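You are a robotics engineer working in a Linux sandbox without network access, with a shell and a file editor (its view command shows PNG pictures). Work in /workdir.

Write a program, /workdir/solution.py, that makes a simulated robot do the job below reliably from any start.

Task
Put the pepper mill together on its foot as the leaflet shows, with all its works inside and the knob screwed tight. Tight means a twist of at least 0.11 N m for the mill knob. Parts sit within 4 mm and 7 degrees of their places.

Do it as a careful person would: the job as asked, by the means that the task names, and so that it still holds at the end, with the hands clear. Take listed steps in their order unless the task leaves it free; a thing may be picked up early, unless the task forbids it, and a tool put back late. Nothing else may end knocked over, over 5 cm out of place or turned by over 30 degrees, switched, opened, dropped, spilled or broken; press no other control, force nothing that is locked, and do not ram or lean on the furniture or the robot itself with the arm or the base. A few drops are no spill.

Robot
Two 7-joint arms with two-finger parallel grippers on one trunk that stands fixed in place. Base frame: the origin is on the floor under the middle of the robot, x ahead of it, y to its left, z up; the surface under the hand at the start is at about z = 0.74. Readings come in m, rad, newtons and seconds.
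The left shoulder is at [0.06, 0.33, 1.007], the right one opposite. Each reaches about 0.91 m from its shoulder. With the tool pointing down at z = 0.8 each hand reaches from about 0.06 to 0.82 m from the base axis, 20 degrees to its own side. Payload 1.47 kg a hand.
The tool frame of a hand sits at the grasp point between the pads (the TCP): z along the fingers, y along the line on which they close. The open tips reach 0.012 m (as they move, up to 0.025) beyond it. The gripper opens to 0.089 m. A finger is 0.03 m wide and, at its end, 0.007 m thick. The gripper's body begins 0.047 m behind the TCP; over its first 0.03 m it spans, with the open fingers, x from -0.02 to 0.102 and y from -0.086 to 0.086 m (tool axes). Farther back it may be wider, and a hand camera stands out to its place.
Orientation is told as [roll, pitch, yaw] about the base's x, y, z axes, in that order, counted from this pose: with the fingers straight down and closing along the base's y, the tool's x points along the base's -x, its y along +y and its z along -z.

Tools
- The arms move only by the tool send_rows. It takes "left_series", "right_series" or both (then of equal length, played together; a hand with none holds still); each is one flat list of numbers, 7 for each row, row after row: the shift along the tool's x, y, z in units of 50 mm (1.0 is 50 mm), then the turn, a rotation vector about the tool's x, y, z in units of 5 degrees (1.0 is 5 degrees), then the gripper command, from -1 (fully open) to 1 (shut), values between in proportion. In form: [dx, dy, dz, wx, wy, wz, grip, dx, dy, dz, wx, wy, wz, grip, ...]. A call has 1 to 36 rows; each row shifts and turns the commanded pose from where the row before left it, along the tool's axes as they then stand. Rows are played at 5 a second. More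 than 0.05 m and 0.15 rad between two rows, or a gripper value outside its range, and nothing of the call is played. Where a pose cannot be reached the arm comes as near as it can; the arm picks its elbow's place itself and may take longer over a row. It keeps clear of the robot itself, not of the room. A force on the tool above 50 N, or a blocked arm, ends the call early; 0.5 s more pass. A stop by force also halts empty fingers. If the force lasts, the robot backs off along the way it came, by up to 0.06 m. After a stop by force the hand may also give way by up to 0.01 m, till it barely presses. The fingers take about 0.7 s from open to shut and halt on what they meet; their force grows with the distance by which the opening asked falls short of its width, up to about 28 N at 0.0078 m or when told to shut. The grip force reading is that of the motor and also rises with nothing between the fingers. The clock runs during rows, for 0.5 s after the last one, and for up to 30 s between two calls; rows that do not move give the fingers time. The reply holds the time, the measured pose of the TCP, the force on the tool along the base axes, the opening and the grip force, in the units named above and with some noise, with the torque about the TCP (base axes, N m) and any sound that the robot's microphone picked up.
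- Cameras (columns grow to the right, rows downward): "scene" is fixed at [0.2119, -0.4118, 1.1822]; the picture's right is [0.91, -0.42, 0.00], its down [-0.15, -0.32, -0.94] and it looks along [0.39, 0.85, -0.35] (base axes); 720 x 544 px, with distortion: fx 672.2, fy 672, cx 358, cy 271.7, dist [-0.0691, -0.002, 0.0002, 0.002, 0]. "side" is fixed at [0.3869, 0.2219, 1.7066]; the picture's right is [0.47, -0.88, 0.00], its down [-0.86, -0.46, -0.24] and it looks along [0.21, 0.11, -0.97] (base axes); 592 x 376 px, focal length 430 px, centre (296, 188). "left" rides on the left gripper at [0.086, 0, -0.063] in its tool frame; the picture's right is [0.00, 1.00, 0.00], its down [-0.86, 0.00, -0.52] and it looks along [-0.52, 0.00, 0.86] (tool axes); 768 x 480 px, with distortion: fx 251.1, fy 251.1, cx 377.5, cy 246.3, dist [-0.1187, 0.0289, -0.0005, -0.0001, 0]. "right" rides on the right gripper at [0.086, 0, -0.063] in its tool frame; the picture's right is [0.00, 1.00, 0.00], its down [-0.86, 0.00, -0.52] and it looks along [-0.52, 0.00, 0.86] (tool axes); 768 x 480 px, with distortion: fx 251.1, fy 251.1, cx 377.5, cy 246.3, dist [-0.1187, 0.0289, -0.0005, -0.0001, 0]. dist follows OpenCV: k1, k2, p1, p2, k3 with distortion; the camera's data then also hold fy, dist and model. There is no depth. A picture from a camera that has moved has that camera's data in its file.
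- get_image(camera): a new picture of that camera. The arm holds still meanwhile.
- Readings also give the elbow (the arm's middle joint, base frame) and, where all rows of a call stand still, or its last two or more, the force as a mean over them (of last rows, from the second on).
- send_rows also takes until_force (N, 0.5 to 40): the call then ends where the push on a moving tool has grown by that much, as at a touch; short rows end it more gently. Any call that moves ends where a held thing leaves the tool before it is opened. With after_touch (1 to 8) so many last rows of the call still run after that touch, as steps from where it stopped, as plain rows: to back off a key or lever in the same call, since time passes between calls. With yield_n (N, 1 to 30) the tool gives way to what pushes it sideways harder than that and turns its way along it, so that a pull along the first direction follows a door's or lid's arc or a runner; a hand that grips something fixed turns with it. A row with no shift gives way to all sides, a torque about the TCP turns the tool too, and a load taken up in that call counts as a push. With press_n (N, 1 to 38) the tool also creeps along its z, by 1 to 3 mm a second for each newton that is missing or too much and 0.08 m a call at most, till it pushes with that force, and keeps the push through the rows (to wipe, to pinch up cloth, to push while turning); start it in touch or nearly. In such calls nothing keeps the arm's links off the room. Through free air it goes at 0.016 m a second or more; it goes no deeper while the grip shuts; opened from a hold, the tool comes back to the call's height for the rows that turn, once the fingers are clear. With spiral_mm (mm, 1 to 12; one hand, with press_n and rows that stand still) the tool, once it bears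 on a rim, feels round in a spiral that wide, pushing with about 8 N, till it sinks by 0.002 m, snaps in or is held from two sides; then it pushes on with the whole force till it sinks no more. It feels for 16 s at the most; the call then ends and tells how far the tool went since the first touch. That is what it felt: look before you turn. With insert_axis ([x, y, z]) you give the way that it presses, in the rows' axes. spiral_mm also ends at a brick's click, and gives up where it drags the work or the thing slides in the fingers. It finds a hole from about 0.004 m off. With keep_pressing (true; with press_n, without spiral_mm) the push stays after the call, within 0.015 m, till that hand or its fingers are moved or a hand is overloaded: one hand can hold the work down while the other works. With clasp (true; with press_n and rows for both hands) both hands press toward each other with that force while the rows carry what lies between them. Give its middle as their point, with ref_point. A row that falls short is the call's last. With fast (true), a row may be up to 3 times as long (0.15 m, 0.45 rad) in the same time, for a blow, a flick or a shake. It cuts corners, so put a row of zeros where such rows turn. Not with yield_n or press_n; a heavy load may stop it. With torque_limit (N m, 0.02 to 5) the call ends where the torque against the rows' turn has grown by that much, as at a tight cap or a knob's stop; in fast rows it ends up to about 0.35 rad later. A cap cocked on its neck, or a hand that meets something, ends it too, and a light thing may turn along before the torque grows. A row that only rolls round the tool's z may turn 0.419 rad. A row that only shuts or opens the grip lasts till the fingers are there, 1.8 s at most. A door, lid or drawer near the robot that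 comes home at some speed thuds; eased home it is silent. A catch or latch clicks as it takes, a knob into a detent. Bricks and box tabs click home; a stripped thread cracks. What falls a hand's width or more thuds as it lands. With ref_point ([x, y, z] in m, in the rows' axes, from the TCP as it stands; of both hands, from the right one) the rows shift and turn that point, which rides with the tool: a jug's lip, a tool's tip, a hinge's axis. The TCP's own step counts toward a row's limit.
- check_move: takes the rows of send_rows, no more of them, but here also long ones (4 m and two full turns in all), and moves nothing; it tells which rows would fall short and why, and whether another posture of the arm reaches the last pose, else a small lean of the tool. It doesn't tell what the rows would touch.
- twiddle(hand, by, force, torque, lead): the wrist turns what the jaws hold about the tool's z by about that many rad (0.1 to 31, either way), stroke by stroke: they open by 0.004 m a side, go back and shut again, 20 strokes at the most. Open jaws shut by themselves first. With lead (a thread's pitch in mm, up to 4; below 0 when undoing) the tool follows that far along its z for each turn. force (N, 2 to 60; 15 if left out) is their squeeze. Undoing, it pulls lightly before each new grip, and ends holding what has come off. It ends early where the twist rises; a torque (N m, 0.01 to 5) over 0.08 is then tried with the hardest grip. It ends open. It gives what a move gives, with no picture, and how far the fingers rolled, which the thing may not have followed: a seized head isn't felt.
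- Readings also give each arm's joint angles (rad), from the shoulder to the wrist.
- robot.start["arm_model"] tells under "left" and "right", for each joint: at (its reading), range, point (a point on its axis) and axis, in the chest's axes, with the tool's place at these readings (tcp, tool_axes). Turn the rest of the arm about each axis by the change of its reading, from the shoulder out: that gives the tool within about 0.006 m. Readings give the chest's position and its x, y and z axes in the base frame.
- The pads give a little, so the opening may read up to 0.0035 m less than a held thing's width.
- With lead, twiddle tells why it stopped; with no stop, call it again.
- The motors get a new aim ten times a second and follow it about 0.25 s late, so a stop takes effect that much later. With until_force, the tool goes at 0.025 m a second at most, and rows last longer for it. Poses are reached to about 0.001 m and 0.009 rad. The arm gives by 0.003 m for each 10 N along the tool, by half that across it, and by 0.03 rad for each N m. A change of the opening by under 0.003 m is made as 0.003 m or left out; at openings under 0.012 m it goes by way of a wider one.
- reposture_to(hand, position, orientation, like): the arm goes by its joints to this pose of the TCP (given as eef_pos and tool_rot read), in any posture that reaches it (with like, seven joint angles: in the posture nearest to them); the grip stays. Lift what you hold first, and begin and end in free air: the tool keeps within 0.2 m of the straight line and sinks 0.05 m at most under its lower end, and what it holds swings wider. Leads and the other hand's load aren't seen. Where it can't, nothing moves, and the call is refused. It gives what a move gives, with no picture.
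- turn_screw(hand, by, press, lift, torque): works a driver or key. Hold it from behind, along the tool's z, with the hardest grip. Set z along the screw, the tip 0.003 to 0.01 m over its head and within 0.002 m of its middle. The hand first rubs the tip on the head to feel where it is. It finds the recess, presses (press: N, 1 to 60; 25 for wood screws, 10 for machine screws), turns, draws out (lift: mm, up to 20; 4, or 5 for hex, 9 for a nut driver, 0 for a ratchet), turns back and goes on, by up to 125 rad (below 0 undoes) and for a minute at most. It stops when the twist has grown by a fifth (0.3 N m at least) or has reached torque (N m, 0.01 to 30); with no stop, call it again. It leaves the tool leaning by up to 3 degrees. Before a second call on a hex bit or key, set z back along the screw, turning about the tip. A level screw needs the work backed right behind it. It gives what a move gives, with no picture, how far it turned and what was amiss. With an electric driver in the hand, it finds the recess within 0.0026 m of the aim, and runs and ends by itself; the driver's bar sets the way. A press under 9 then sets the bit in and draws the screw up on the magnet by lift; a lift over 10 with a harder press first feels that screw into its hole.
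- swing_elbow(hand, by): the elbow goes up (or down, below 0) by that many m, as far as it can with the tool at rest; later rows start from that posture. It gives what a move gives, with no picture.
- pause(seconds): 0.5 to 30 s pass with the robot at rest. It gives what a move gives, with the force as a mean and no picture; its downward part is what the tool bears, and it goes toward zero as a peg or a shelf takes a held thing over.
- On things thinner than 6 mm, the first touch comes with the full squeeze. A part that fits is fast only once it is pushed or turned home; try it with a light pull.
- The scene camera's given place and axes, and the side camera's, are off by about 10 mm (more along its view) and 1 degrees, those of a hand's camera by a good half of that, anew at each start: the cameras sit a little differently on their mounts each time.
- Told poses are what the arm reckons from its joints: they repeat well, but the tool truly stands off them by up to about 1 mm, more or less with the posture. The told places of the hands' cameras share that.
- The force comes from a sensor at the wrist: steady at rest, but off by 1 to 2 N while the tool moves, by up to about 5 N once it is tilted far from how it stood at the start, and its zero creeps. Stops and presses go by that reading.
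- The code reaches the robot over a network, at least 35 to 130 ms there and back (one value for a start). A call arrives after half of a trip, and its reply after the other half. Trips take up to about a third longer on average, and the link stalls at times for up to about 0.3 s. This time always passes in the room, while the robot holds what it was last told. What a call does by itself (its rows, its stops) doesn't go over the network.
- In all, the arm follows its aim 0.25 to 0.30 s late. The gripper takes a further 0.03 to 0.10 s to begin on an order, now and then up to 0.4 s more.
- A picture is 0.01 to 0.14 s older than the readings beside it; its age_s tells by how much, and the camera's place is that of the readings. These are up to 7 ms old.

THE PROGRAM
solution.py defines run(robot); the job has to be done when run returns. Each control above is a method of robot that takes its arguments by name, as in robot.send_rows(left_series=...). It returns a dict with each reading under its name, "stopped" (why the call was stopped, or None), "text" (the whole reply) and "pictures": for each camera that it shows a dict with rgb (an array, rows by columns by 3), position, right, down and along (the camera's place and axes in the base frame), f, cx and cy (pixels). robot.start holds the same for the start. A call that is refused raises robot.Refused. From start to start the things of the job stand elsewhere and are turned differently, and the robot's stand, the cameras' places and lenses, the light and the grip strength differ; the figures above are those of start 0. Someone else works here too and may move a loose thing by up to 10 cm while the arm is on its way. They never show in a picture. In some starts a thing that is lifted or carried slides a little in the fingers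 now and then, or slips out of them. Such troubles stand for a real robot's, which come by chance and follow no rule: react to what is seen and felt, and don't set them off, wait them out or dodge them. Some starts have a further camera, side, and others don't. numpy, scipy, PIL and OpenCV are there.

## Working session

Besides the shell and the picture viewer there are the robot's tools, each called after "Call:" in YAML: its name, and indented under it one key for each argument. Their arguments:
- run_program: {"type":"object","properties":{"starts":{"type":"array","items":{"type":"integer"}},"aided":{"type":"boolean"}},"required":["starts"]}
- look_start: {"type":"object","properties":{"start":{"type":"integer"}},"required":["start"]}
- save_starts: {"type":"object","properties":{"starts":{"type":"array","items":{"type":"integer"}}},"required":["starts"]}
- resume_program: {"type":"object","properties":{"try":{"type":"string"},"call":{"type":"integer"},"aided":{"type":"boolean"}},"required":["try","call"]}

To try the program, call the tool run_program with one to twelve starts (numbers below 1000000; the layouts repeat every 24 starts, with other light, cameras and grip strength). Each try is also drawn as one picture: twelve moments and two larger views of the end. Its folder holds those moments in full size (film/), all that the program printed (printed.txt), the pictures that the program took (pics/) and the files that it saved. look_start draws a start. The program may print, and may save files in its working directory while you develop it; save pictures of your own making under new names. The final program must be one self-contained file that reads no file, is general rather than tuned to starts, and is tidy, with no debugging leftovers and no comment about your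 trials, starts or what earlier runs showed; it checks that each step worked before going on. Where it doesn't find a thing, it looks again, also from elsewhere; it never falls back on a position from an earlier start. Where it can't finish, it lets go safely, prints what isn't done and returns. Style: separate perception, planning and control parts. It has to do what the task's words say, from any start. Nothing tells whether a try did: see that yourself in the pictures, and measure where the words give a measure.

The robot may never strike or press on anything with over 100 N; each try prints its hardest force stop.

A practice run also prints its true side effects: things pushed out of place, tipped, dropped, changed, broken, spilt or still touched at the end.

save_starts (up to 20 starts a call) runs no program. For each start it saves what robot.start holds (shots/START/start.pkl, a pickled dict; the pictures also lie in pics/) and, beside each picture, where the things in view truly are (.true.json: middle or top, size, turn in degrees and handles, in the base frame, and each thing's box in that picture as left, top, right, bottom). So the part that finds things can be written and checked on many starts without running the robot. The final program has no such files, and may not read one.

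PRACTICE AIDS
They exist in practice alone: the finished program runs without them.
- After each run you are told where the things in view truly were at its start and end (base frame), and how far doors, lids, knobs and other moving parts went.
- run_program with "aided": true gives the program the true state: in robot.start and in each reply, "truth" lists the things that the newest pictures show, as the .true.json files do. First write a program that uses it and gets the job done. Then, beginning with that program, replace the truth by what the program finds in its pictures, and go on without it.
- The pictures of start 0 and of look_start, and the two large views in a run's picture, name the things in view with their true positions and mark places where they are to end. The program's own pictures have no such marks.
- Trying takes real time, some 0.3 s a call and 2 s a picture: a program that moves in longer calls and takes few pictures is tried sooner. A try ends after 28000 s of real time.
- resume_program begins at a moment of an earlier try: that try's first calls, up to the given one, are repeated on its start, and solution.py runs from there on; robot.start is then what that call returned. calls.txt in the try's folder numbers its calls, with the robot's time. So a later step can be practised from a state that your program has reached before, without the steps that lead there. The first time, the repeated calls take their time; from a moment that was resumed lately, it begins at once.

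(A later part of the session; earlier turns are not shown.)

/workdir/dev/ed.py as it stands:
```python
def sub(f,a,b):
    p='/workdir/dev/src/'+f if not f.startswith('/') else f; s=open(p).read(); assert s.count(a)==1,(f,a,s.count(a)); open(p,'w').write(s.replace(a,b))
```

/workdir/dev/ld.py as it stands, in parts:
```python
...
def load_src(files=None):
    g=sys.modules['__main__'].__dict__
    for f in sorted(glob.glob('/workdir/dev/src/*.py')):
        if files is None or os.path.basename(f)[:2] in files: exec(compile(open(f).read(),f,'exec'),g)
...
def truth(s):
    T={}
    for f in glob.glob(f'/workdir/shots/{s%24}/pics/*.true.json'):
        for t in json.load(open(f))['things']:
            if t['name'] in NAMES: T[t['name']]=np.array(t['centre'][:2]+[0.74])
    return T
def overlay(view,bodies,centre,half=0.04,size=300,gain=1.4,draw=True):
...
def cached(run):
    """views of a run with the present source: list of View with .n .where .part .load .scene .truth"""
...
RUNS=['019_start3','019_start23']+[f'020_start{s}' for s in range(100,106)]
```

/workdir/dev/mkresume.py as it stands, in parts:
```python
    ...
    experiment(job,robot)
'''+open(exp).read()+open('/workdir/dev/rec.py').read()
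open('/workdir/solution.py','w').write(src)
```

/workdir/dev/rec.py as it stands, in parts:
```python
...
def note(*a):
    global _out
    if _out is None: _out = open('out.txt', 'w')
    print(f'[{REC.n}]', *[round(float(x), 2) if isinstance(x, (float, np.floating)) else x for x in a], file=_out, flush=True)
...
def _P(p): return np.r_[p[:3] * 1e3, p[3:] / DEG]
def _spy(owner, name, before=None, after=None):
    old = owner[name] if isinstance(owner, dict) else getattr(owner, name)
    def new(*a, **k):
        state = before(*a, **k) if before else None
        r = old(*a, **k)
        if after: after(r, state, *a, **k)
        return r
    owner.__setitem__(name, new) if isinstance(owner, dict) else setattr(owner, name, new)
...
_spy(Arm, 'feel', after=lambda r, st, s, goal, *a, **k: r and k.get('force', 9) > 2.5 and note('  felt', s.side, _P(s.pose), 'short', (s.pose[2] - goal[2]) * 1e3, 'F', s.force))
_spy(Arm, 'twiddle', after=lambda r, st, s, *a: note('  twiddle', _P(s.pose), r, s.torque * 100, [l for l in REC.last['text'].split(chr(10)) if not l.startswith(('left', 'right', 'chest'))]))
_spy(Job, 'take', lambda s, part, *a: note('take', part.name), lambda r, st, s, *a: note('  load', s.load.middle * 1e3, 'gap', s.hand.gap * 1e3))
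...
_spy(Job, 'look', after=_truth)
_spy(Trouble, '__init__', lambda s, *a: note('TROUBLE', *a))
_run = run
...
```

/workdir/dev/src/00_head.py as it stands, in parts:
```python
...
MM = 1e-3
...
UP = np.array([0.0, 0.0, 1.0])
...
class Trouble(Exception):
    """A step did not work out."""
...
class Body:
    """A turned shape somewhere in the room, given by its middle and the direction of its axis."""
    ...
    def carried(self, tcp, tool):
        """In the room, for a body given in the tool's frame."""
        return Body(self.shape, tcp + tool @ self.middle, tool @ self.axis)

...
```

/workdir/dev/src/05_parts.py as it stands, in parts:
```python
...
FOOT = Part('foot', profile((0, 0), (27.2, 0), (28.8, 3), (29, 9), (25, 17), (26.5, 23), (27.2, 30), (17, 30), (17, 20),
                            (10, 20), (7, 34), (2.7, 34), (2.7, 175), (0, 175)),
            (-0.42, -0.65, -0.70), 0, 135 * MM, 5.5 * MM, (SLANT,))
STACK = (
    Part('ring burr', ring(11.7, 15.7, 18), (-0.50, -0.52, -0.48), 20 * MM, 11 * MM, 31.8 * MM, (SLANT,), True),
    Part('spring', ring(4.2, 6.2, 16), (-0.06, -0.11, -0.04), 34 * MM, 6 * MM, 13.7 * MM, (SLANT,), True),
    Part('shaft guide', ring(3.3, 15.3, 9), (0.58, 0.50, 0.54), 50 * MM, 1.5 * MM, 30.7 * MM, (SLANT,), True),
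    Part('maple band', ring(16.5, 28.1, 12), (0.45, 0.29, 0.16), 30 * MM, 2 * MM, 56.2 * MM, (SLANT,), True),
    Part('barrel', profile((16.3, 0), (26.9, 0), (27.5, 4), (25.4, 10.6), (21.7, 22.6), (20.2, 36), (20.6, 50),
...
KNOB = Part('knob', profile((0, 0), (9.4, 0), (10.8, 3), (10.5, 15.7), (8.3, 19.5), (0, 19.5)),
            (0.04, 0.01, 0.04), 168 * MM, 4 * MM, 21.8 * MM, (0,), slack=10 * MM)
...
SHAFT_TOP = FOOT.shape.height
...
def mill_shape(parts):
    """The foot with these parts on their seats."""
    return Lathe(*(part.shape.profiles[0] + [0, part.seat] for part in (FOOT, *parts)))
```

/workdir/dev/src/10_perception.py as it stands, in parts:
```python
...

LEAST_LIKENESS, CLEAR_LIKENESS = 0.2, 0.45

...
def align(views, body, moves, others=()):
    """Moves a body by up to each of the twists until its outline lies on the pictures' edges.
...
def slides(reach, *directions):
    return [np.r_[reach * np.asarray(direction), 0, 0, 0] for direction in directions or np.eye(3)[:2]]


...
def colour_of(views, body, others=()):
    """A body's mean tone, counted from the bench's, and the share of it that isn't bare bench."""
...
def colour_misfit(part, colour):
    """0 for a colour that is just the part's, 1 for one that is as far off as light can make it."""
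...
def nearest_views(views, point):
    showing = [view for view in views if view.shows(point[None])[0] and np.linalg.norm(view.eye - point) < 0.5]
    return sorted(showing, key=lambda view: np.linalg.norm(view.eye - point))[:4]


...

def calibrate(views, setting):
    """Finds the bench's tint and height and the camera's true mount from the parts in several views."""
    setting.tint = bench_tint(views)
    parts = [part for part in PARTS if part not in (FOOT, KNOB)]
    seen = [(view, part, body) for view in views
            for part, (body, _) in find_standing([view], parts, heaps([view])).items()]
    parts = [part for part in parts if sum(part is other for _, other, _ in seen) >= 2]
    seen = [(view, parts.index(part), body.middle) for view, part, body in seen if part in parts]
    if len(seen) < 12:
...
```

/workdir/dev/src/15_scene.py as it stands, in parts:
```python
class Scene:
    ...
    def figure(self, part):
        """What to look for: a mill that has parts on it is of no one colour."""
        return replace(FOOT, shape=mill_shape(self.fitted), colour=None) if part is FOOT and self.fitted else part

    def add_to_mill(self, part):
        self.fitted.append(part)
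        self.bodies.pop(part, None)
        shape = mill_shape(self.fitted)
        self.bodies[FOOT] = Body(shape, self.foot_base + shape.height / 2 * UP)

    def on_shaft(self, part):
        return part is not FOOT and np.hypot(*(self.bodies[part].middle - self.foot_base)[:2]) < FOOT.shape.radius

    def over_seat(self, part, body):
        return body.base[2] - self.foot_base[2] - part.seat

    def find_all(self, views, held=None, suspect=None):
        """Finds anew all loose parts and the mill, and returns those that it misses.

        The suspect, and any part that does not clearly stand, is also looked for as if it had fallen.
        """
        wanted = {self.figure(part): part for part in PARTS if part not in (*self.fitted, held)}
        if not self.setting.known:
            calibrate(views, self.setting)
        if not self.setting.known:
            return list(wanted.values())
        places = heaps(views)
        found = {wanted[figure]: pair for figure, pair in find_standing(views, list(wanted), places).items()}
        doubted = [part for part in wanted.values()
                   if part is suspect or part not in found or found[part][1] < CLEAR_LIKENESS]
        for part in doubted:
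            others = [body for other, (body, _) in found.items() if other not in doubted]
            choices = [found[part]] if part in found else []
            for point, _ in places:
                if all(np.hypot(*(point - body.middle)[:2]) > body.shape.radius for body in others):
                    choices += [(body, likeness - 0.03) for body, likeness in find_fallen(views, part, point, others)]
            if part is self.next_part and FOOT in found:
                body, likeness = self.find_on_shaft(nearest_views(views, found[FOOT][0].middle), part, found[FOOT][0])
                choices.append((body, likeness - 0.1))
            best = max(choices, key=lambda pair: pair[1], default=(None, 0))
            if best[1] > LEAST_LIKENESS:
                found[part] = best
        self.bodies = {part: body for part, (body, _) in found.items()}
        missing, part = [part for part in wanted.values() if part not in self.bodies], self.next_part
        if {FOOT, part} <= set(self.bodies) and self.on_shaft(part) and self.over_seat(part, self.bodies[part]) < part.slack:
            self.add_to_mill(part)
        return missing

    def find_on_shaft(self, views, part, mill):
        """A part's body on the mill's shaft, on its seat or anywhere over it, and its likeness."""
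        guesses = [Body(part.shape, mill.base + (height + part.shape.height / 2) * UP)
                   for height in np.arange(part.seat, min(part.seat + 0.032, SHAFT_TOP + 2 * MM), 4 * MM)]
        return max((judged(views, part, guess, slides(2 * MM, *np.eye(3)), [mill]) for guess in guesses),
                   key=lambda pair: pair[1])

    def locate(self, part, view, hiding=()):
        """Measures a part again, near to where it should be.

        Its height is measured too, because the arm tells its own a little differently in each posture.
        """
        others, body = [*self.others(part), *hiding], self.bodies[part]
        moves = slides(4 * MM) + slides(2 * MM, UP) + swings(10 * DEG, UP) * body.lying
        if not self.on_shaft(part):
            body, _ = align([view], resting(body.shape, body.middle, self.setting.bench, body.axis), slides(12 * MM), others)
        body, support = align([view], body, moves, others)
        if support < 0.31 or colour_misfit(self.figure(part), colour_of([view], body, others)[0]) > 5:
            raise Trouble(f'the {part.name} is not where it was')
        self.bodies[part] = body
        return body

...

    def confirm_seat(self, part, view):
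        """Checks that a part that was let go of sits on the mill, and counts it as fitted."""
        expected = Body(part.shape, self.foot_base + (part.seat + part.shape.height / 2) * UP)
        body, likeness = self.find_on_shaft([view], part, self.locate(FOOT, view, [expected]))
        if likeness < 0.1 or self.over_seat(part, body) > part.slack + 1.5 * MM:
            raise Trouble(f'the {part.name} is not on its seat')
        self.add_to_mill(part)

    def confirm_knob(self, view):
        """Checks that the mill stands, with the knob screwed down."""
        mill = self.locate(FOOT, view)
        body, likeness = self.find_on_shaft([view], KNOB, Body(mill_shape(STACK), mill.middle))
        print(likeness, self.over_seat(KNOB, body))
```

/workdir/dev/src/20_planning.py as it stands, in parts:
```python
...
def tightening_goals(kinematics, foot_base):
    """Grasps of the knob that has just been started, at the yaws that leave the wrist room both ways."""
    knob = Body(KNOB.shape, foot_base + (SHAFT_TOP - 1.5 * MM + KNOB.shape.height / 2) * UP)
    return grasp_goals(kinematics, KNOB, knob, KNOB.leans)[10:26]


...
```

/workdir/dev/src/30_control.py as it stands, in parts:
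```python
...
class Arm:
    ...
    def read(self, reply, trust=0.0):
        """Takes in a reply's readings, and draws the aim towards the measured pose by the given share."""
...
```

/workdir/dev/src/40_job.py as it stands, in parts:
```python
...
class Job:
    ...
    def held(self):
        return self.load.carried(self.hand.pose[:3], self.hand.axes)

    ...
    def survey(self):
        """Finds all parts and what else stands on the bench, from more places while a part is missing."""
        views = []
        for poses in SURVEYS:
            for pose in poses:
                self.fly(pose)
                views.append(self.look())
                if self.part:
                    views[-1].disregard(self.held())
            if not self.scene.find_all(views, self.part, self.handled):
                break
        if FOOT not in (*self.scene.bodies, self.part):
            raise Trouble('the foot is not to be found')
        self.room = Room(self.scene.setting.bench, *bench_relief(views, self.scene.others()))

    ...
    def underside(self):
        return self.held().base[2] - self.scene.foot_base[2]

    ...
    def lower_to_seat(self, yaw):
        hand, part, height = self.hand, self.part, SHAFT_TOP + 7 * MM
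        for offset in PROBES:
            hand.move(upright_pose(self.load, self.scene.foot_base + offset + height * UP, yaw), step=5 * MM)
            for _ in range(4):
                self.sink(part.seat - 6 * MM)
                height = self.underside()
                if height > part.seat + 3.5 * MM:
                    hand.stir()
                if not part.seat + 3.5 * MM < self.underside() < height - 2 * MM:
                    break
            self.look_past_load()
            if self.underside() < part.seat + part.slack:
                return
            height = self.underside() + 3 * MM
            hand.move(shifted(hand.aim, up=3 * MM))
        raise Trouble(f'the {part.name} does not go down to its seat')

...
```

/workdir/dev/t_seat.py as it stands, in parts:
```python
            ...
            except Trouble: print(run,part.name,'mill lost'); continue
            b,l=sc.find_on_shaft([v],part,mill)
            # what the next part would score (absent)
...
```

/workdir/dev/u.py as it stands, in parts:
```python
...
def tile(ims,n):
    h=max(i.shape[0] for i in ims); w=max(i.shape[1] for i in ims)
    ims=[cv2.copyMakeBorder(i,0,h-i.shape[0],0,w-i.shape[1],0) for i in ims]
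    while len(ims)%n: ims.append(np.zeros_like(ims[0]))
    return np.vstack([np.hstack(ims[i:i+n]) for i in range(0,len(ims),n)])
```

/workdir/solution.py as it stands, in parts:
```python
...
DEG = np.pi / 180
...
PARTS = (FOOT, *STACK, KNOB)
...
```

View /tmp/a.png

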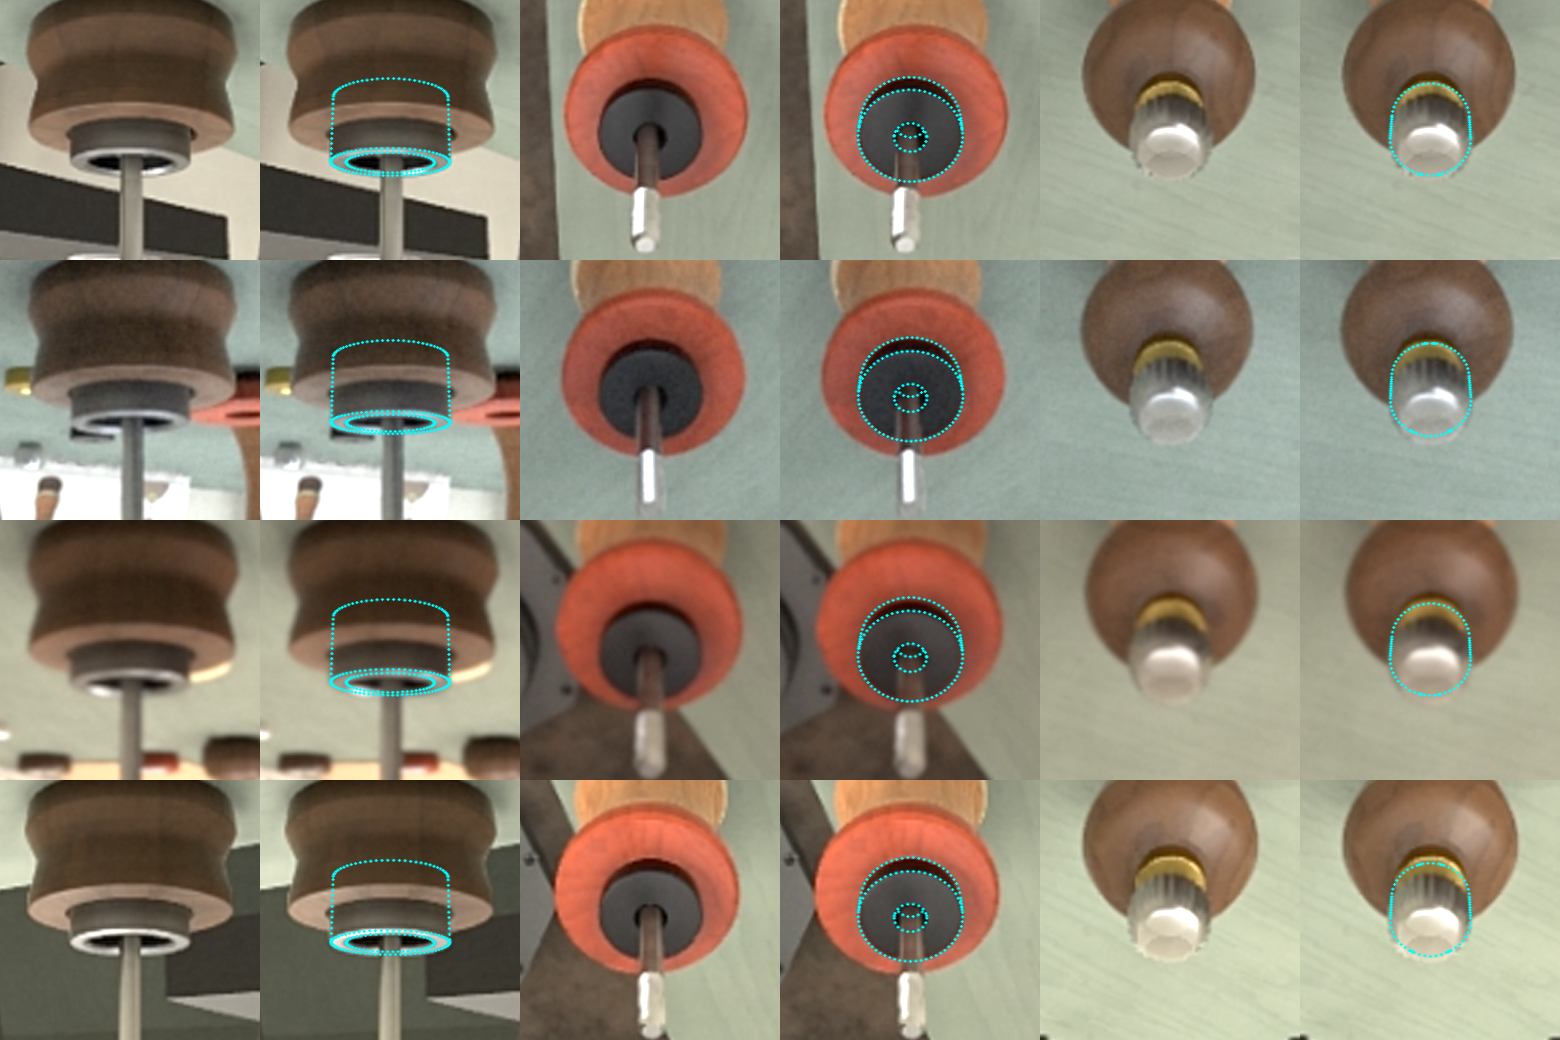

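```bash
cd /workdir; cat > dev/t_mill.py <<'EOF'
import sys; sys.path.insert(0,'/workdir/dev')
from ld import *
load_src()
from collections import defaultdict
R=defaultdict(list); T=[]
for run in RUNS:
    for v in cached(run):
        sc=v.scene
        if v.where in('fit','bring_over_shaft','lower_to_seat','tighten_knob'):
            hid=[v.load.carried(v.tcp,v.tool)] if v.load else []
            try: mill=sc.locate(FOOT,v,hid)
            except Trouble: print('lost',run,v.n); continue
            e=(mill.middle-v.truth[FOOT])*1e3
            R[(len(sc.fitted),v.where)].append(e)
            if len(sc.fitted)==8 and v.where=='fit' or v.where=='lower_to_seat' and len(sc.fitted)==7: T.append(overlay(v,[mill],mill.middle+0.02*UP,0.07,390))
for k,x in sorted(R.items()): x=np.array(x); print(k,'z',np.round(x[:,2],1),'xy max',np.round(np.hypot(x[:,0],x[:,1]).max(),1))
cv2.imwrite('/tmp/a.png',tile(T[:16],4))
EOF
python3 dev/t_mill.py
```

```text
(0, 'bring_over_shaft') z [-0.6 -0.2 -0.2  0.5 -0.9 -0.5 -0.  -1.6] xy max 2.2
(0, 'lower_to_seat') z [ 0.  -0.1  0.7  0.7 -0.5  0.1  0.6 -1. ] xy max 2.1
(1, 'bring_over_shaft') z [-0.3 -0.5 -0.   0.1 -1.1 -0.8  0.1 -1.6] xy max 1.9
(1, 'fit') z [-0.3 -0.3  0.   0.7 -1.  -0.  -0.1 -1.1] xy max 2.2
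(1, 'lower_to_seat') z [-0.2 -0.4  0.7  0.5 -0.3 -0.8 -0.7 -0.5 -1.6 -0.1  0.1 -1.2  0.8 -1.1] xy max 2.3
(2, 'bring_over_shaft') z [-0.6 -0.5 -0.3  0.6 -0.9 -0.4 -0.1 -1.5] xy max 2.0
(2, 'fit') z [-0.1 -0.  -0.2  0.1 -0.9 -0.4 -0.  -1.5] xy max 2.2
(2, 'lower_to_seat') z [ 0.   0.1  0.4  0.9 -0.5 -0.3  0.7 -1.2] xy max 1.9
(3, 'bring_over_shaft') z [-0.4 -0.4  0.1  0.4 -0.8 -0.8 -0.1 -1.2] xy max 2.1
(3, 'fit') z [-0.3 -0.3  0.4  0.6 -0.8 -0.2  0.2 -1.4] xy max 1.7
(3, 'lower_to_seat') z [ 0.3  0.5  1.1  0.9 -0.2  0.   1.  -1. ] xy max 1.6
(4, 'bring_over_shaft') z [-0.5  0.1  0.2  0.6 -1.1 -0.4 -0.6 -1.9] xy max 2.6
(4, 'fit') z [ 0.1  0.5  0.2  0.9 -0.6  0.5  0.3 -1.3] xy max 1.9
(4, 'lower_to_seat') z [ 0.   0.1 -0.2  0.9 -0.9 -0.5 -0.3 -1.1] xy max 4.4
(5, 'bring_over_shaft') z [-0.5 -0.4 -0.2  0.2 -0.8 -0.7 -0.3 -2. ] xy max 2.9
(5, 'fit') z [-0.1 -0.1  0.4  0.6 -0.6  0.1  0.4 -1.2] xy max 4.1
(5, 'lower_to_seat') z [ 0.1 -0.1  0.   0.5 -1.5 -0.2 -0.2 -1.1] xy max 2.3
(6, 'bring_over_shaft') z [-0.5 -0.5 -0.5  0.3 -1.4 -0.9 -0.4 -1.5] xy max 2.4
(6, 'fit') z [-0.3  0.1  0.3  0.5 -0.8 -0.4 -0.2 -1.1] xy max 3.3
(6, 'lower_to_seat') z [-0.5 -0.9 -1.4  0.6 -2.3  0.1 -0.6 -2.2] xy max 2.2
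(7, 'bring_over_shaft') z [-0.6 -0.5 -0.7 -0.  -0.1 -1.3 -0.4 -0.4 -1.9] xy max 2.3
(7, 'fit') z [-0.3 -0.8 -0.   0.  -1.2 -0.5  0.  -1.7] xy max 2.1
(7, 'lower_to_seat') z [-1.6 -0.6 -0.1 -1.3 -1.3 -1.2  0.  -0.6 -0.8 -0.8  0.2 -1.1 -0.6 -0.1 -2.4 -1.2 -2.3 -2.4 -2.6 -2.7 -2.3] xy max 3.4
(8, 'bring_over_shaft') z [-0.4 -0.4 -0.1  0.3 -0.7 -0.4 -0.1] xy max 2.2
(8, 'fit') z [-0.1 -0.2  0.3  0.6 -0.9 -0.5  0.1] xy max 1.9
(8, 'lower_to_seat') z [-0.  -0.  -0.9 -0.9 -0.9  0.  -0.7 -1.1 -1.6 -0.9] xy max 2.8
(9, 'bring_over_shaft') z [-0.3 -0.3 -0.2  0.3 -1.1 -0.8 -0.4] xy max 2.3
(9, 'fit') z [-0.6 -0.5 -0.2  0.3 -1.1 -0.6 -0.7] xy max 3.2
(10, 'fit') z [5.9 5.8 6.  6.4 5.3 5.5 6. ] xy max 2.2
(10, 'tighten_knob') z [5.8 6.  6.1 6.  6.4 6.1 6.7 6.5 5.5 5.7 5.5 5.8 6.1 6.1] xy max 2.2
```

View /tmp/a.png

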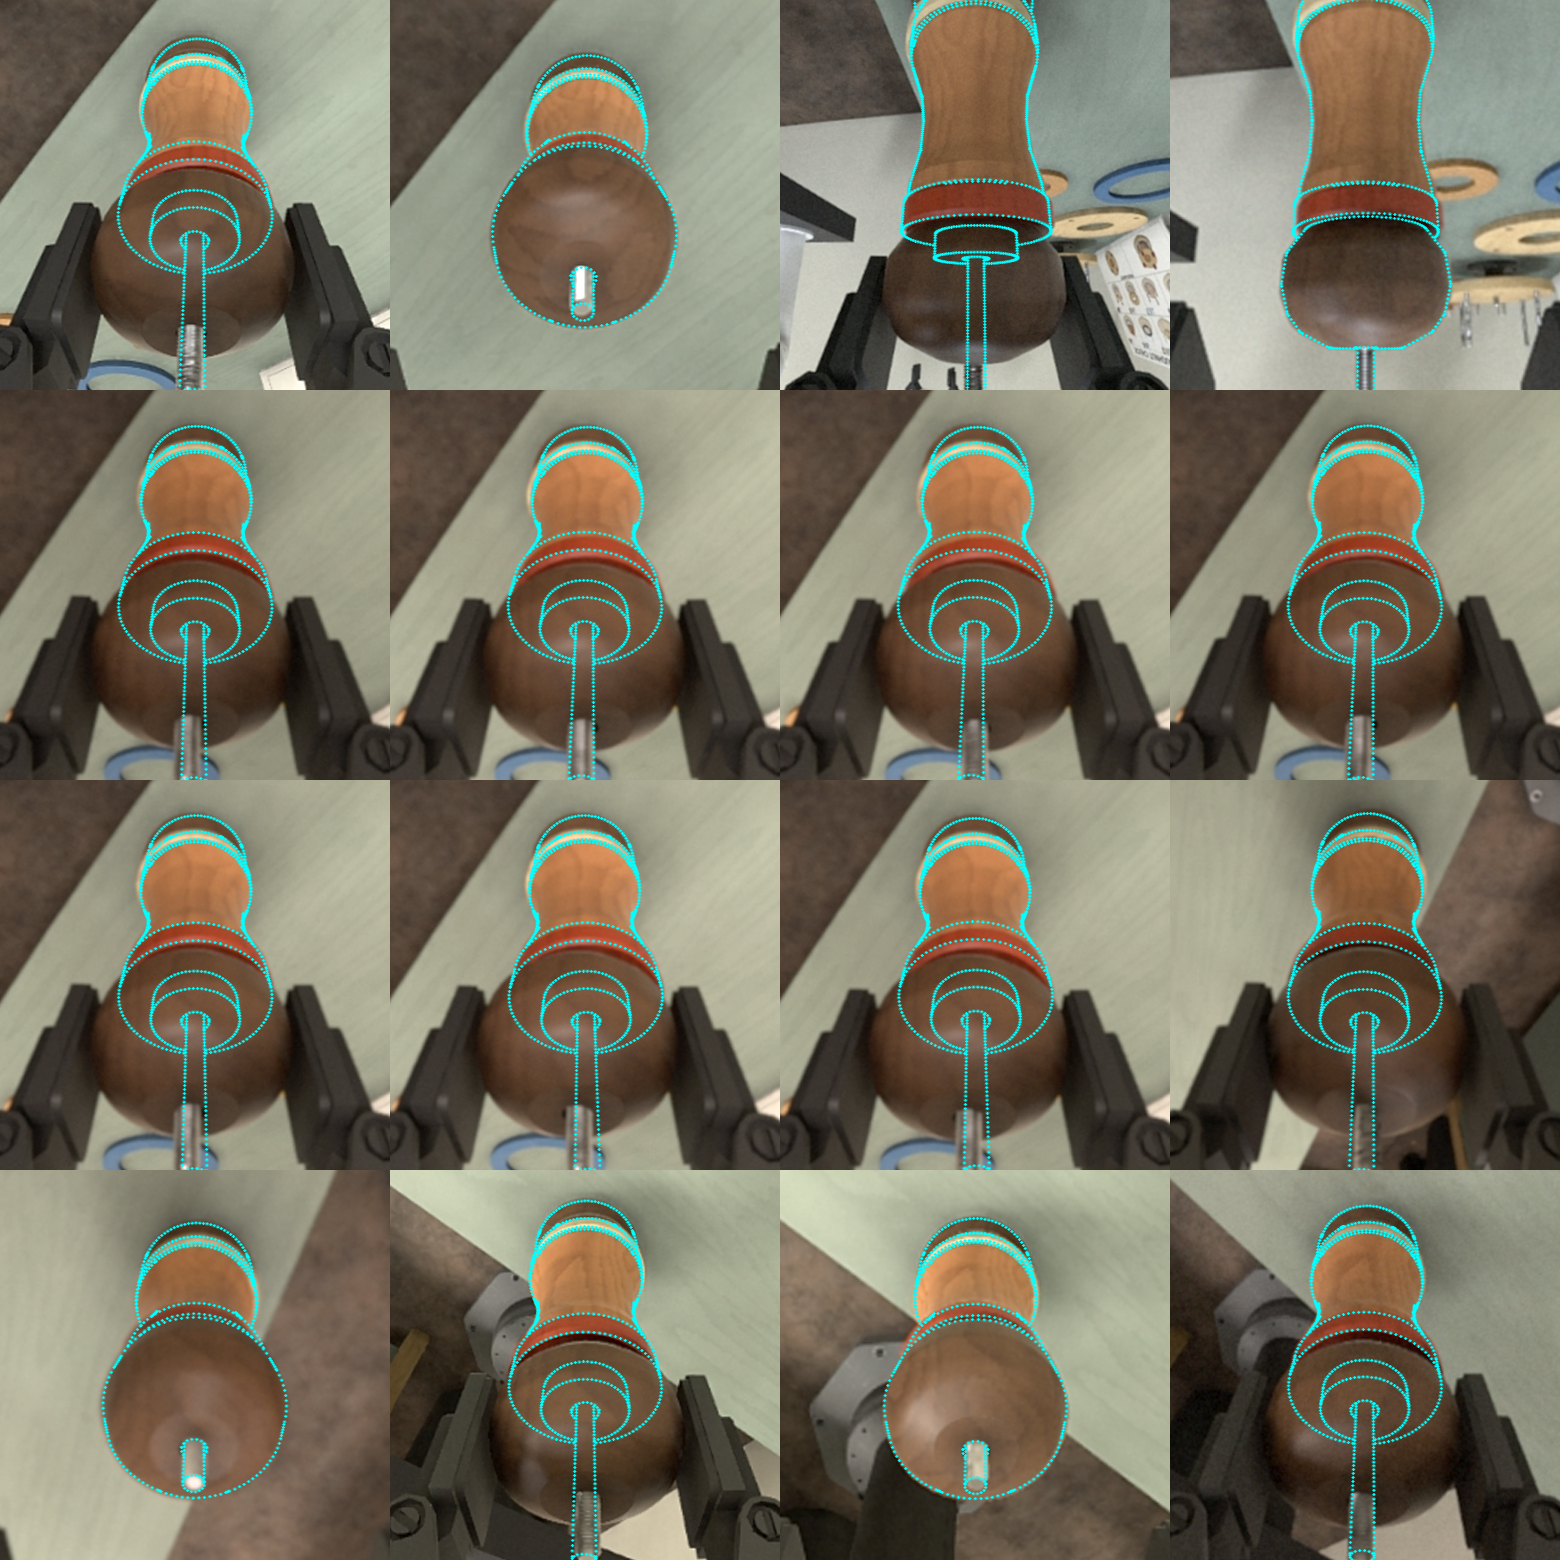

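```bash
cd /workdir; python3 - <<'EOF'
import sys; sys.path.insert(0,'dev')
from ed import sub
s=open('dev/src/15_scene.py').read()
a=s.index('    def find_on_shaft'); b=s.index('    def locate(self')
s=s[:a]+s[b:]
a=s.index('    def confirm_seat')
s=s[:a]+'''    def confirm_seat(self, part, view):
        """Counts a part that was let go of on the shaft as fitted, unless it is seen over its seat."""
        mill = self.locate(FOOT, view, [on_mill(part.shape, self.foot_base, part.seat)])
        body, likeness = find_on_shaft([view], part, mill)
        if likeness > LEAST_LIKENESS and self.over_seat(part, body) > part.slack + 1.5 * MM:
            raise Trouble(f'the {part.name} is not on its seat')
        self.add_to_mill(part)

    def confirm_knob(self, view):
        """Checks that the mill still stands and that its knob has gone down."""
        body, _ = find_on_shaft([view], KNOB, on_mill(mill_shape(STACK), self.locate(FOOT, view).base))
        if self.over_seat(KNOB, body) > 5 * MM:
            raise Trouble('the knob is not down on the spacer')
'''
s=s.replace('''                body, likeness = self.find_on_shaft(nearest_views(views, found[FOOT][0].middle), part, found[FOOT][0])
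                choices.append((body, likeness - 0.1))
''','''                choices.append(find_on_shaft(nearest_views(views, found[FOOT][0].middle), part, found[FOOT][0]))
''')
s=s.replace('''        shape = mill_shape(self.fitted)
        self.bodies[FOOT] = Body(shape, self.foot_base + shape.height / 2 * UP)
''','''        self.bodies[FOOT] = on_mill(mill_shape(self.fitted), self.foot_base)
''')
s=s.replace('''        if support < 0.31 or colour_misfit(self.figure(part), colour_of([view], body, others)[0]) > 5:
''','''        misfit = colour_misfit(self.figure(part), colour_of([view], body, others)[0])
        if support < 0.31 or misfit > (12 if self.on_shaft(part) else 5):
''')
open('dev/src/15_scene.py','w').write(s)
sub('10_perception.py','''def calibrate(views, setting):''','''def find_on_shaft(views, part, mill):
    """A part's body on the mill's shaft, on its seat or anywhere over it, and its likeness.

    Its colour counts for little there, because it mirrors the parts next to it.
    """
    found = []
    for height in np.arange(part.seat, min(part.seat + 0.032, SHAFT_TOP + 2 * MM), 3 * MM):
        body, support = align(views, on_mill(part.shape, mill.base, height), slides(1.5 * MM, *np.eye(3)), [mill])
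        found.append((body, support - 0.15 - 0.02 * colour_misfit(part, colour_of(views, body, [mill])[0])))
    return max(found, key=lambda pair: pair[1])


def calibrate(views, setting):''')
s=open('dev/src/05_parts.py').read()+'''

def on_mill(shape, foot_base, height=0.0):
    """An upright body on the mill's axis, with its underside at a height over the foot's."""
    return Body(shape, foot_base + (height + shape.height / 2) * UP)
'''
open('dev/src/05_parts.py','w').write(s)
sub('20_planning.py',"Body(KNOB.shape, foot_base + (SHAFT_TOP - 1.5 * MM + KNOB.shape.height / 2) * UP)","on_mill(KNOB.shape, foot_base, SHAFT_TOP - 1.5 * MM)")
EOF
sed -i 's/sc.find_on_shaft/find_on_shaft/g' dev/t_seat.py; python3 dev/t_seat.py
```

```text
absent spring          [0.12 0.16 0.12 0.14 0.2  0.15 0.24 0.23] [28.6  3.1  6.   9.9 26.3  5.4 17.1 27.1]
ring burr              [0.38 0.33 0.22 0.47 0.32 0.32 0.36 0.4 ] [-0.2 -0.1 -0.1  0.   0.3 -0.  -0.   0. ]
absent shaft guide     [ 0.05  0.07  0.06  0.17  0.    0.14  0.07 -0.04] [19.6 31.7 16.4 25.6 23.9  2.7 30.6 19.3]
spring                 [0.48 0.39 0.21 0.43 0.34 0.27 0.45 0.42] [-0.8 -0.  -1.2 -0.8  0.7 -0.4 -1.4 -0.1]
absent maple band      [0.09 0.13 0.1  0.05 0.09 0.12 0.1  0.07] [17.4 17.5  0.1  0.3  0.1 17.8 17.9 17.5]
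shaft guide            [0.59 0.53 0.44 0.59 0.45 0.59 0.6  0.54] [0.3 0.4 0.7 0.4 0.1 0.8 0.8 0.4]
absent barrel          [ 0.01  0.02 -0.13 -0.12 -0.14 -0.2  -0.12 -0.19] [-1.9 -1.8 -1.9 -2.  -1.8 -1.8 -1.7 -2. ]
maple band             [0.48 0.46 0.36 0.42 0.37 0.37 0.46 0.52] [0.3 0.5 0.5 0.2 0.5 0.4 0.4 0.1]
absent collar          [-0.16 -0.07 -0.02  0.06 -0.03 -0.16 -0.16  0.12] [ 0.2  2.6  8.9 -0.1  0.4  0.6  0.8  4.1]
barrel                 [0.5  0.42 0.31 0.51 0.49 0.38 0.52 0.52] [ 0.1 -0.2  0.3  0.2  0.1  0.5  0.5  0.2]
absent drive disc      [-0.2  -0.2  -0.22 -0.16 -0.17 -0.12 -0.22 -0.06] [ 5.7  5.2  6.8  5.6  7.1 31.1  9.8  6.1]
collar                 [0.51 0.45 0.46 0.55 0.53 0.49 0.5  0.54] [0.1 0.3 0.4 0.2 0.5 0.2 0.1 0.5]
absent head            [0.04 0.01 0.08 0.05 0.08 0.04 0.04 0.12] [-0.8 -0.3  0.1 21.1 -0.2  2.3  2.7 -0.1]
drive disc             [0.62 0.52 0.5  0.62 0.55 0.3  0.63 0.67] [-0.1 -0.3  0.4 -0.2  0.3 -0.1  0.2  0.3]
absent brass spacer    [-0.08 -0.08 -0.05 -0.05 -0.01 -0.06 -0.01] [ 2.5  0.3  2.4  2.8 -0.5  1.7  3. ]
head                   [0.61 0.56 0.53 0.63 0.57 0.61 0.59] [ 0.1 -0.1  2.   2.6  2.9  2.3  2.5]
absent knob            [-0.03 -0.02 -0.14 -0.27 -0.23 -0.4  -0.04] [ 0.2  2.5  9.9  9.   9.1  8.  -0.9]
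brass spacer           [0.45 0.43 0.46 0.59 0.61 0.66 0.5 ] [-0.6 -0.5 -0.4 -0.2 -0.1  0.1 -0.7]
knob                   [0.36 0.28 0.14 0.38 0.28 0.4  0.35] [8.7 8.9 5.5 8.8 8.7 8.1 8.8]
final 1                [0.42 0.38 0.44 0.4  0.43 0.38 0.39] [ 8.8  9.   8.6 -0.1  8.6  8.8  2.9]
final 0                [0.62 0.57 0.5  0.52 0.54 0.52 0.44] [-0.   2.2  2.5 -0.3  2.5  2.4 -0.1]
```

```bash
cd /workdir; python3 - <<'EOF'
import sys; sys.path.insert(0,'dev')
from ed import sub
sub('10_perception.py',"LEAST_LIKENESS, CLEAR_LIKENESS = 0.2, 0.45","LEAST_LIKENESS, FAIR_LIKENESS, CLEAR_LIKENESS = 0.2, 0.3, 0.45")
sub('15_scene.py',"likeness > LEAST_LIKENESS and self.over_seat","likeness > FAIR_LIKENESS and self.over_seat")
s=open('dev/src/15_scene.py').read()
a=s.index("        missing, part = [part for"); b=s.index("    def locate(self")
s=s[:a]+'''        part = self.next_part
        if FOOT in found and part in found and self.on_shaft(part) and found[part][1] > FAIR_LIKENESS:
            if self.over_seat(part, self.bodies[part]) < part.slack:
                self.add_to_mill(part)
        return all(part in found and found[part][1] > FAIR_LIKENESS for part in wanted.values())

'''+s[b:]
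s=s.replace("and returns those that it misses.","and tells whether it is sure of them all.").replace("            return list(wanted.values())\n","            return False\n")
open('dev/src/15_scene.py','w').write(s)
sub('40_job.py',"if not self.scene.find_all(views","if self.scene.find_all(views")
sub('40_job.py',"from more places while a part is missing","from more places while a part is in doubt")
sub('40_job.py',"""            if self.underside() < part.seat + part.slack:
""","""            if np.hypot(*(self.held().base - self.scene.foot_base)[:2]) > 7 * MM:
                raise Trouble(f'the {part.name} is not on the shaft')
            if self.underside() < part.seat + part.slack:
""")
sub('/workdir/dev/rec.py',"note('  twiddle', _P(s.pose), r, s.torque * 100, [l for l in REC.last['text'].split(chr(10)) if not l.startswith(('left', 'right', 'chest'))])","note('  twiddle', r, REC.last['stopped'], [l for l in REC.last['text'].split(chr(10)) if 'sound' in l or 'heard' in l])")
sub('/workdir/dev/rec.py',"_spy(Trouble,","""_spy(globals(), 'find_on_shaft', after=lambda r, st, v, part, mill: note('  onshaft', part.name, (r[0].base[2] - mill.base[2] - part.seat) * 1e3, r[1]))
_spy(globals(), 'find_standing', after=lambda r, st, v, *a: len(v) > 1 and note('  standing', ' '.join(f'{p.name[-4:]}:{l:.2f}' for p, (b, l) in r.items())))
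def _found(r, st, s, views, held=None, suspect=None):
    T = {t['name'].replace('mill ', ''): t for t in REC.last.get('truth') or []}
    note('survey', len(views), r, 'suspect', suspect and suspect.name, 'fitted', len(s.fitted), 'missing', [p.name for p in PARTS if p not in (*s.bodies, *s.fitted, held)],
         [(p.name, np.round(b.middle * 1e3), round(b.tilt / DEG), T.get(p.name, {}).get('centre'), T.get(p.name, {}).get('tilt')) for p, b in s.bodies.items() if not b.upright or p is suspect])
_spy(Scene, 'find_all', after=_found)
_spy(Job, 'set_down', lambda s, *a: note('set_down', s.part.name))
_spy(Trouble,""")
EOF
cat > dev/sum.sh <<'EOF'
#!/bin/sh
# sum.sh RUN : short story of a try
grep -v "plan\|locate\|load \[\|felt\|standing\|held truth" /workdir/runs/$1/out.txt | sed 's/sunk to seat/S/; s/ at \[.*//; s/pressed.*/P/; s/onshaft [a-z ]*/O /; s/the twist at the wrist rose to the torque asked for//; s/array//g; s/  */ /g' | cut -c1-260 | awk '{if ($2=="take"||$2=="TROUBLE"||$2=="survey") printf "\n%s", $1; $1=""; printf "%s", $0}'; echo
EOF
sh dev/build.sh; sed -n '/^class Scene/,/def locate(self/p' solution.py
```

```text
class Scene:
    """Where the parts are believed to be. The body under FOOT is the mill as far as it is built."""

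    def __init__(self):
        self.setting, self.fitted, self.bodies = Setting(), [], {}

    @property
    def foot_base(self):
        return self.bodies[FOOT].base

    @property
    def next_part(self):
        return next((part for part in PARTS[1:] if part not in self.fitted), None)

    def others(self, *parts):
        return [body for part, body in self.bodies.items() if part not in parts]

    def figure(self, part):
        """What to look for: a mill that has parts on it is of no one colour."""
        return replace(FOOT, shape=mill_shape(self.fitted), colour=None) if part is FOOT and self.fitted else part

    def add_to_mill(self, part):
        self.fitted.append(part)
        self.bodies.pop(part, None)
        self.bodies[FOOT] = on_mill(mill_shape(self.fitted), self.foot_base)

    def on_shaft(self, part):
        return part is not FOOT and np.hypot(*(self.bodies[part].middle - self.foot_base)[:2]) < FOOT.shape.radius

    def over_seat(self, part, body):
        return body.base[2] - self.foot_base[2] - part.seat

    def find_all(self, views, held=None, suspect=None):
        """Finds anew all loose parts and the mill, and tells whether it is sure of them all.

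        The suspect, and any part that does not clearly stand, is also looked for as if it had fallen.
        """
        wanted = {self.figure(part): part for part in PARTS if part not in (*self.fitted, held)}
        if not self.setting.known:
            calibrate(views, self.setting)
        if not self.setting.known:
            return False
        places = heaps(views)
        found = {wanted[figure]: pair for figure, pair in find_standing(views, list(wanted), places).items()}
        doubted = [part for part in wanted.values()
                   if part is suspect or part not in found or found[part][1] < CLEAR_LIKENESS]
        for part in doubted:
            others = [body for other, (body, _) in found.items() if other not in doubted]
            choices = [found[part]] if part in found else []
            for point, _ in places:
                if all(np.hypot(*(point - body.middle)[:2]) > body.shape.radius for body in others):
                    choices += [(body, likeness - 0.03) for body, likeness in find_fallen(views, part, point, others)]
            if part is self.next_part and FOOT in found:
                choices.append(find_on_shaft(nearest_views(views, found[FOOT][0].middle), part, found[FOOT][0]))
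            best = max(choices, key=lambda pair: pair[1], default=(None, 0))
            if best[1] > LEAST_LIKENESS:
                found[part] = best
        self.bodies = {part: body for part, (body, _) in found.items()}
        part = self.next_part
        if FOOT in found and part in found and self.on_shaft(part) and found[part][1] > FAIR_LIKENESS:
            if self.over_seat(part, self.bodies[part]) < part.slack:
                self.add_to_mill(part)
        return all(part in found and found[part][1] > FAIR_LIKENESS for part in wanted.values())

    def locate(self, part, view, hiding=()):
```

Call:
run_program:
  starts: [105,106,107]
  aided: true

```text
start 105: the program ran to its end; ended at 1325 s after 575 calls; force stops 0; side effects: mill foot on the floor; mill burr on the floor; mill spring on the floor; mill guide on the floor; mill band on the floor; mill barrel on the floor; picture: runs/021_start105/film.png
truly, at the start (base frame, m): mill foot middle [0.684, 0.124, 0.827], turned 162.0 degrees; ring burr middle [0.741, 0.285, 0.749], turned -121.0 degrees; mill spring middle [0.555, 0.1, 0.748], turned -174.0 degrees; shaft guide middle [0.746, 0.198, 0.744], turned -68.0 degrees; maple band middle [0.609, 0.589, 0.746], turned -180.0 degrees; mill barrel middle [0.658, 0.213, 0.775], turned -60.0 degrees; mill collar middle [0.75, 0.357, 0.748], turned 93.0 degrees; drive disc middle [0.694, 0.045, 0.744], turned -101.0 degrees; mill head middle [0.65, 0.426, 0.759], turned -100.0 degrees; brass spacer middle [0.832, 0.046, 0.744], turned 7.0 degrees; mill knob middle [0.533, 0.303, 0.75], turned 70.0 degrees; clamp knob middle [0.555, -0.276, 0.749], turned -90.0 degrees; clamp knob middle [0.555, -0.21, 0.749], turned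 -90.0 degrees; small tenoned bowl middle [0.595, -0.731, 0.77], turned -90.0 degrees; clamp ring middle [0.715, -0.323, 0.746], turned -90.0 degrees
truly, at the end (base frame, m): mill foot middle [0.271, 0.249, 0.019], turned -120.0 degrees; ring burr middle [0.301, 0.244, 0.017], turned 78.0 degrees; mill spring middle [0.298, 0.244, 0.022], turned 104.0 degrees; shaft guide middle [0.274, 0.248, 0.019], turned 77.0 degrees; maple band middle [0.284, 0.241, 0.028], turned 81.0 degrees; mill barrel middle [0.235, 0.262, 0.026], turned -73.0 degrees; mill collar middle [0.572, 0.067, 0.008], turned -77.0 degrees; drive disc middle [-0.476, 2.229, 0.014], turned -86.0 degrees; mill head middle [-0.212, 0.308, 0.019], turned -86.0 degrees; brass spacer middle [-0.265, 0.364, 0.004], turned -111.0 degrees; mill knob middle [0.502, 0.362, 0.75], turned -125.0 degrees; small tenoned bowl middle [0.595, -0.731, 0.77], turned -90.0 degrees; tea light holder middle [0.61, 0.667, 0.749], turned -90.0 degrees
truly, parts that move: gift box inner wall turns from 90 (shut) to 0 (open) degrees: 0 at the start, 0 to 0 on the way, 0 at the end; gift box wall top turns from 90 (shut) to 0 (open) degrees: -0 at the start, -0 to -0 on the way, -0 at the end; gift box left front ear turns from 90 (shut) to 0 (open) degrees: -0 at the start, -0 to -0 on the way, -0 at the end; gift box front wall turns from 90 (shut) to 0 (open) degrees: -0 at the start, -0 to -0 on the way, -0 at the end
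Setback: the collar is not where it was.
Setback: what is between the fingers is not as wide as the knob.
Setback: the foot is not where it was.
Setback: what the left hand held has slipped out of it.
Setback: the foot is not to be found.
Setback: the foot is not to be found.
Setback: the foot is not to be found.
Setback: the foot is not to be found.
Not done: the knob is not fitted, the knob is not tight.

start 106: the program ran to its end; ended at 967 s after 383 calls; force stops 0; side effects: none; picture: runs/021_start106/film.png
truly, at the start (base frame, m): mill foot middle [0.698, 0.111, 0.827], turned -112.0 degrees; ring burr middle [0.736, 0.395, 0.749], turned -109.0 degrees; mill spring middle [0.657, 0.323, 0.748], turned 42.0 degrees; shaft guide middle [0.72, 0.334, 0.744], turned -97.0 degrees; maple band middle [0.557, 0.547, 0.746], turned 158.0 degrees; mill barrel middle [0.528, 0.122, 0.775], turned 100.0 degrees; mill collar middle [0.681, 0.558, 0.748], turned -82.0 degrees; drive disc middle [0.687, 0.222, 0.744], turned 9.0 degrees; mill head middle [0.606, 0.438, 0.759], turned -144.0 degrees; brass spacer middle [0.618, -0.031, 0.744], turned -142.0 degrees; mill knob middle [0.737, 0.039, 0.75], turned 5.0 degrees; cork collar middle [0.58, -0.118, 0.744], turned -90.0 degrees; clamp knob middle [0.555, -0.21, 0.749], turned -90.0 degrees; tea light holder middle [0.61, 0.667, 0.749], turned -90.0 degrees; rim pad middle [0.73, -0.128, 0.744], turned -90.0 degrees; clamp knob middle [0.555, -0.276, 0.749], turned -90.0 degrees
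truly, at the end (base frame, m): mill foot middle [0.521, 0.213, 0.827], turned -113.0 degrees; ring burr middle [0.521, 0.212, 0.769], turned -163.0 degrees; mill spring middle [0.52, 0.213, 0.782], turned -20.0 degrees; shaft guide middle [0.521, 0.213, 0.794], turned -126.0 degrees; maple band middle [0.521, 0.212, 0.776], turned -57.0 degrees; mill barrel middle [0.521, 0.213, 0.817], turned 88.0 degrees; mill collar middle [0.521, 0.212, 0.854], turned 169.0 degrees; drive disc middle [0.521, 0.212, 0.866], turned 44.0 degrees; mill head middle [0.521, 0.212, 0.881], turned -179.0 degrees; brass spacer middle [0.521, 0.212, 0.904], turned 177.0 degrees; mill knob middle [0.521, 0.213, 0.918], turned -70.0 degrees; pepper mill leaflet middle [0.887, 0.286, 0.887], turned -91.0 degrees; small tenoned bowl middle [0.595, -0.731, 0.77], turned -90.0 degrees; cork collar middle [0.58, -0.118, 0.744], turned -90.0 degrees
truly, parts that move: gift box inner wall turns from 90 (shut) to 0 (open) degrees: 0 at the start, 0 to 0 on the way, 0 at the end; gift box wall top turns from 90 (shut) to 0 (open) degrees: -0 at the start, -0 to -0 on the way, -0 at the end; gift box left front ear turns from 90 (shut) to 0 (open) degrees: -0 at the start, -0 to -0 on the way, -0 at the end; gift box front wall turns from 90 (shut) to 0 (open) degrees: -0 at the start, -0 to -0 on the way, -0 at the end
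Setback: what the left hand held has slipped out of it.
Setback: what the left hand held has slipped out of it.
Setback: what is between the fingers is not as wide as the knob.

start 107: the program ran to its end; ended at 2008 s after 825 calls; force stops 0; side effects: mill foot on the floor; mill burr on the floor; mill spring on the floor; mill guide on the floor; mill band on the floor; mill barrel on the floor; picture: runs/021_start107/film.png
truly, at the start (base frame, m): mill foot middle [0.524, 0.301, 0.827], turned -38.0 degrees; ring burr middle [0.513, 0.425, 0.749], turned -122.0 degrees; mill spring middle [0.597, 0.009, 0.748], turned -179.0 degrees; shaft guide middle [0.738, 0.299, 0.744], turned 168.0 degrees; maple band middle [0.58, 0.558, 0.746], turned 29.0 degrees; mill barrel middle [0.666, 0.308, 0.775], turned 0.0 degrees; mill collar middle [0.696, 0.1, 0.748], turned -73.0 degrees; drive disc middle [0.605, 0.201, 0.744], turned -110.0 degrees; mill head middle [0.648, 0.451, 0.759], turned 79.0 degrees; brass spacer middle [0.745, 0.248, 0.744], turned 70.0 degrees; mill knob middle [0.755, 0.474, 0.75], turned -171.0 degrees; cork collar middle [0.58, -0.118, 0.744], turned -90.0 degrees; clamp knob middle [0.555, -0.21, 0.749], turned -90.0 degrees; tea light holder middle [0.61, 0.667, 0.749], turned -90.0 degrees; rim pad middle [0.73, -0.128, 0.744], turned -90.0 degrees
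truly, at the end (base frame, m): mill foot middle [0.174, 0.411, 0.025], turned 138.0 degrees; ring burr middle [0.201, 0.445, 0.021], turned -45.0 degrees; shaft guide middle [0.177, 0.414, 0.026], turned 137.0 degrees; maple band middle [0.194, 0.431, 0.028], turned -48.0 degrees; mill barrel middle [0.164, 0.402, 0.026], turned -68.0 degrees; mill collar middle [0.133, 0.319, 0.008], turned -123.0 degrees; drive disc middle [0.175, 0.313, 0.004], turned -154.0 degrees; mill head middle [-0.346, 0.375, 0.019], turned 102.0 degrees; brass spacer middle [-0.239, 0.274, 0.004], turned -14.0 degrees; mill knob middle [0.568, 0.082, 0.751], turned 122.0 degrees; small tenoned bowl middle [0.595, -0.731, 0.77], turned -90.0 degrees; tea light holder middle [0.61, 0.667, 0.749], turned -90.0 degrees
truly, parts that move: gift box inner wall turns from 90 (shut) to 0 (open) degrees: 0 at the start, 0 to 0 on the way, 0 at the end; gift box wall top turns from 90 (shut) to 0 (open) degrees: -0 at the start, -0 to -0 on the way, -0 at the end; gift box left front ear turns from 90 (shut) to 0 (open) degrees: -0 at the start, -0 to -0 on the way, -0 at the end; gift box front wall turns from 90 (shut) to 0 (open) degrees: -0 at the start, -0 to -0 on the way, -0 at the end
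Setback: the knob does not take the thread.
Setback: the knob does not take the thread.
Setback: the knob does not take the thread.
Setback: the knob does not take the thread.
Setback: the foot is not where it was.
Setback: the foot is not to be found.
Setback: the foot is not to be found.
Not done: the knob is not fitted, the knob is not tight.
```

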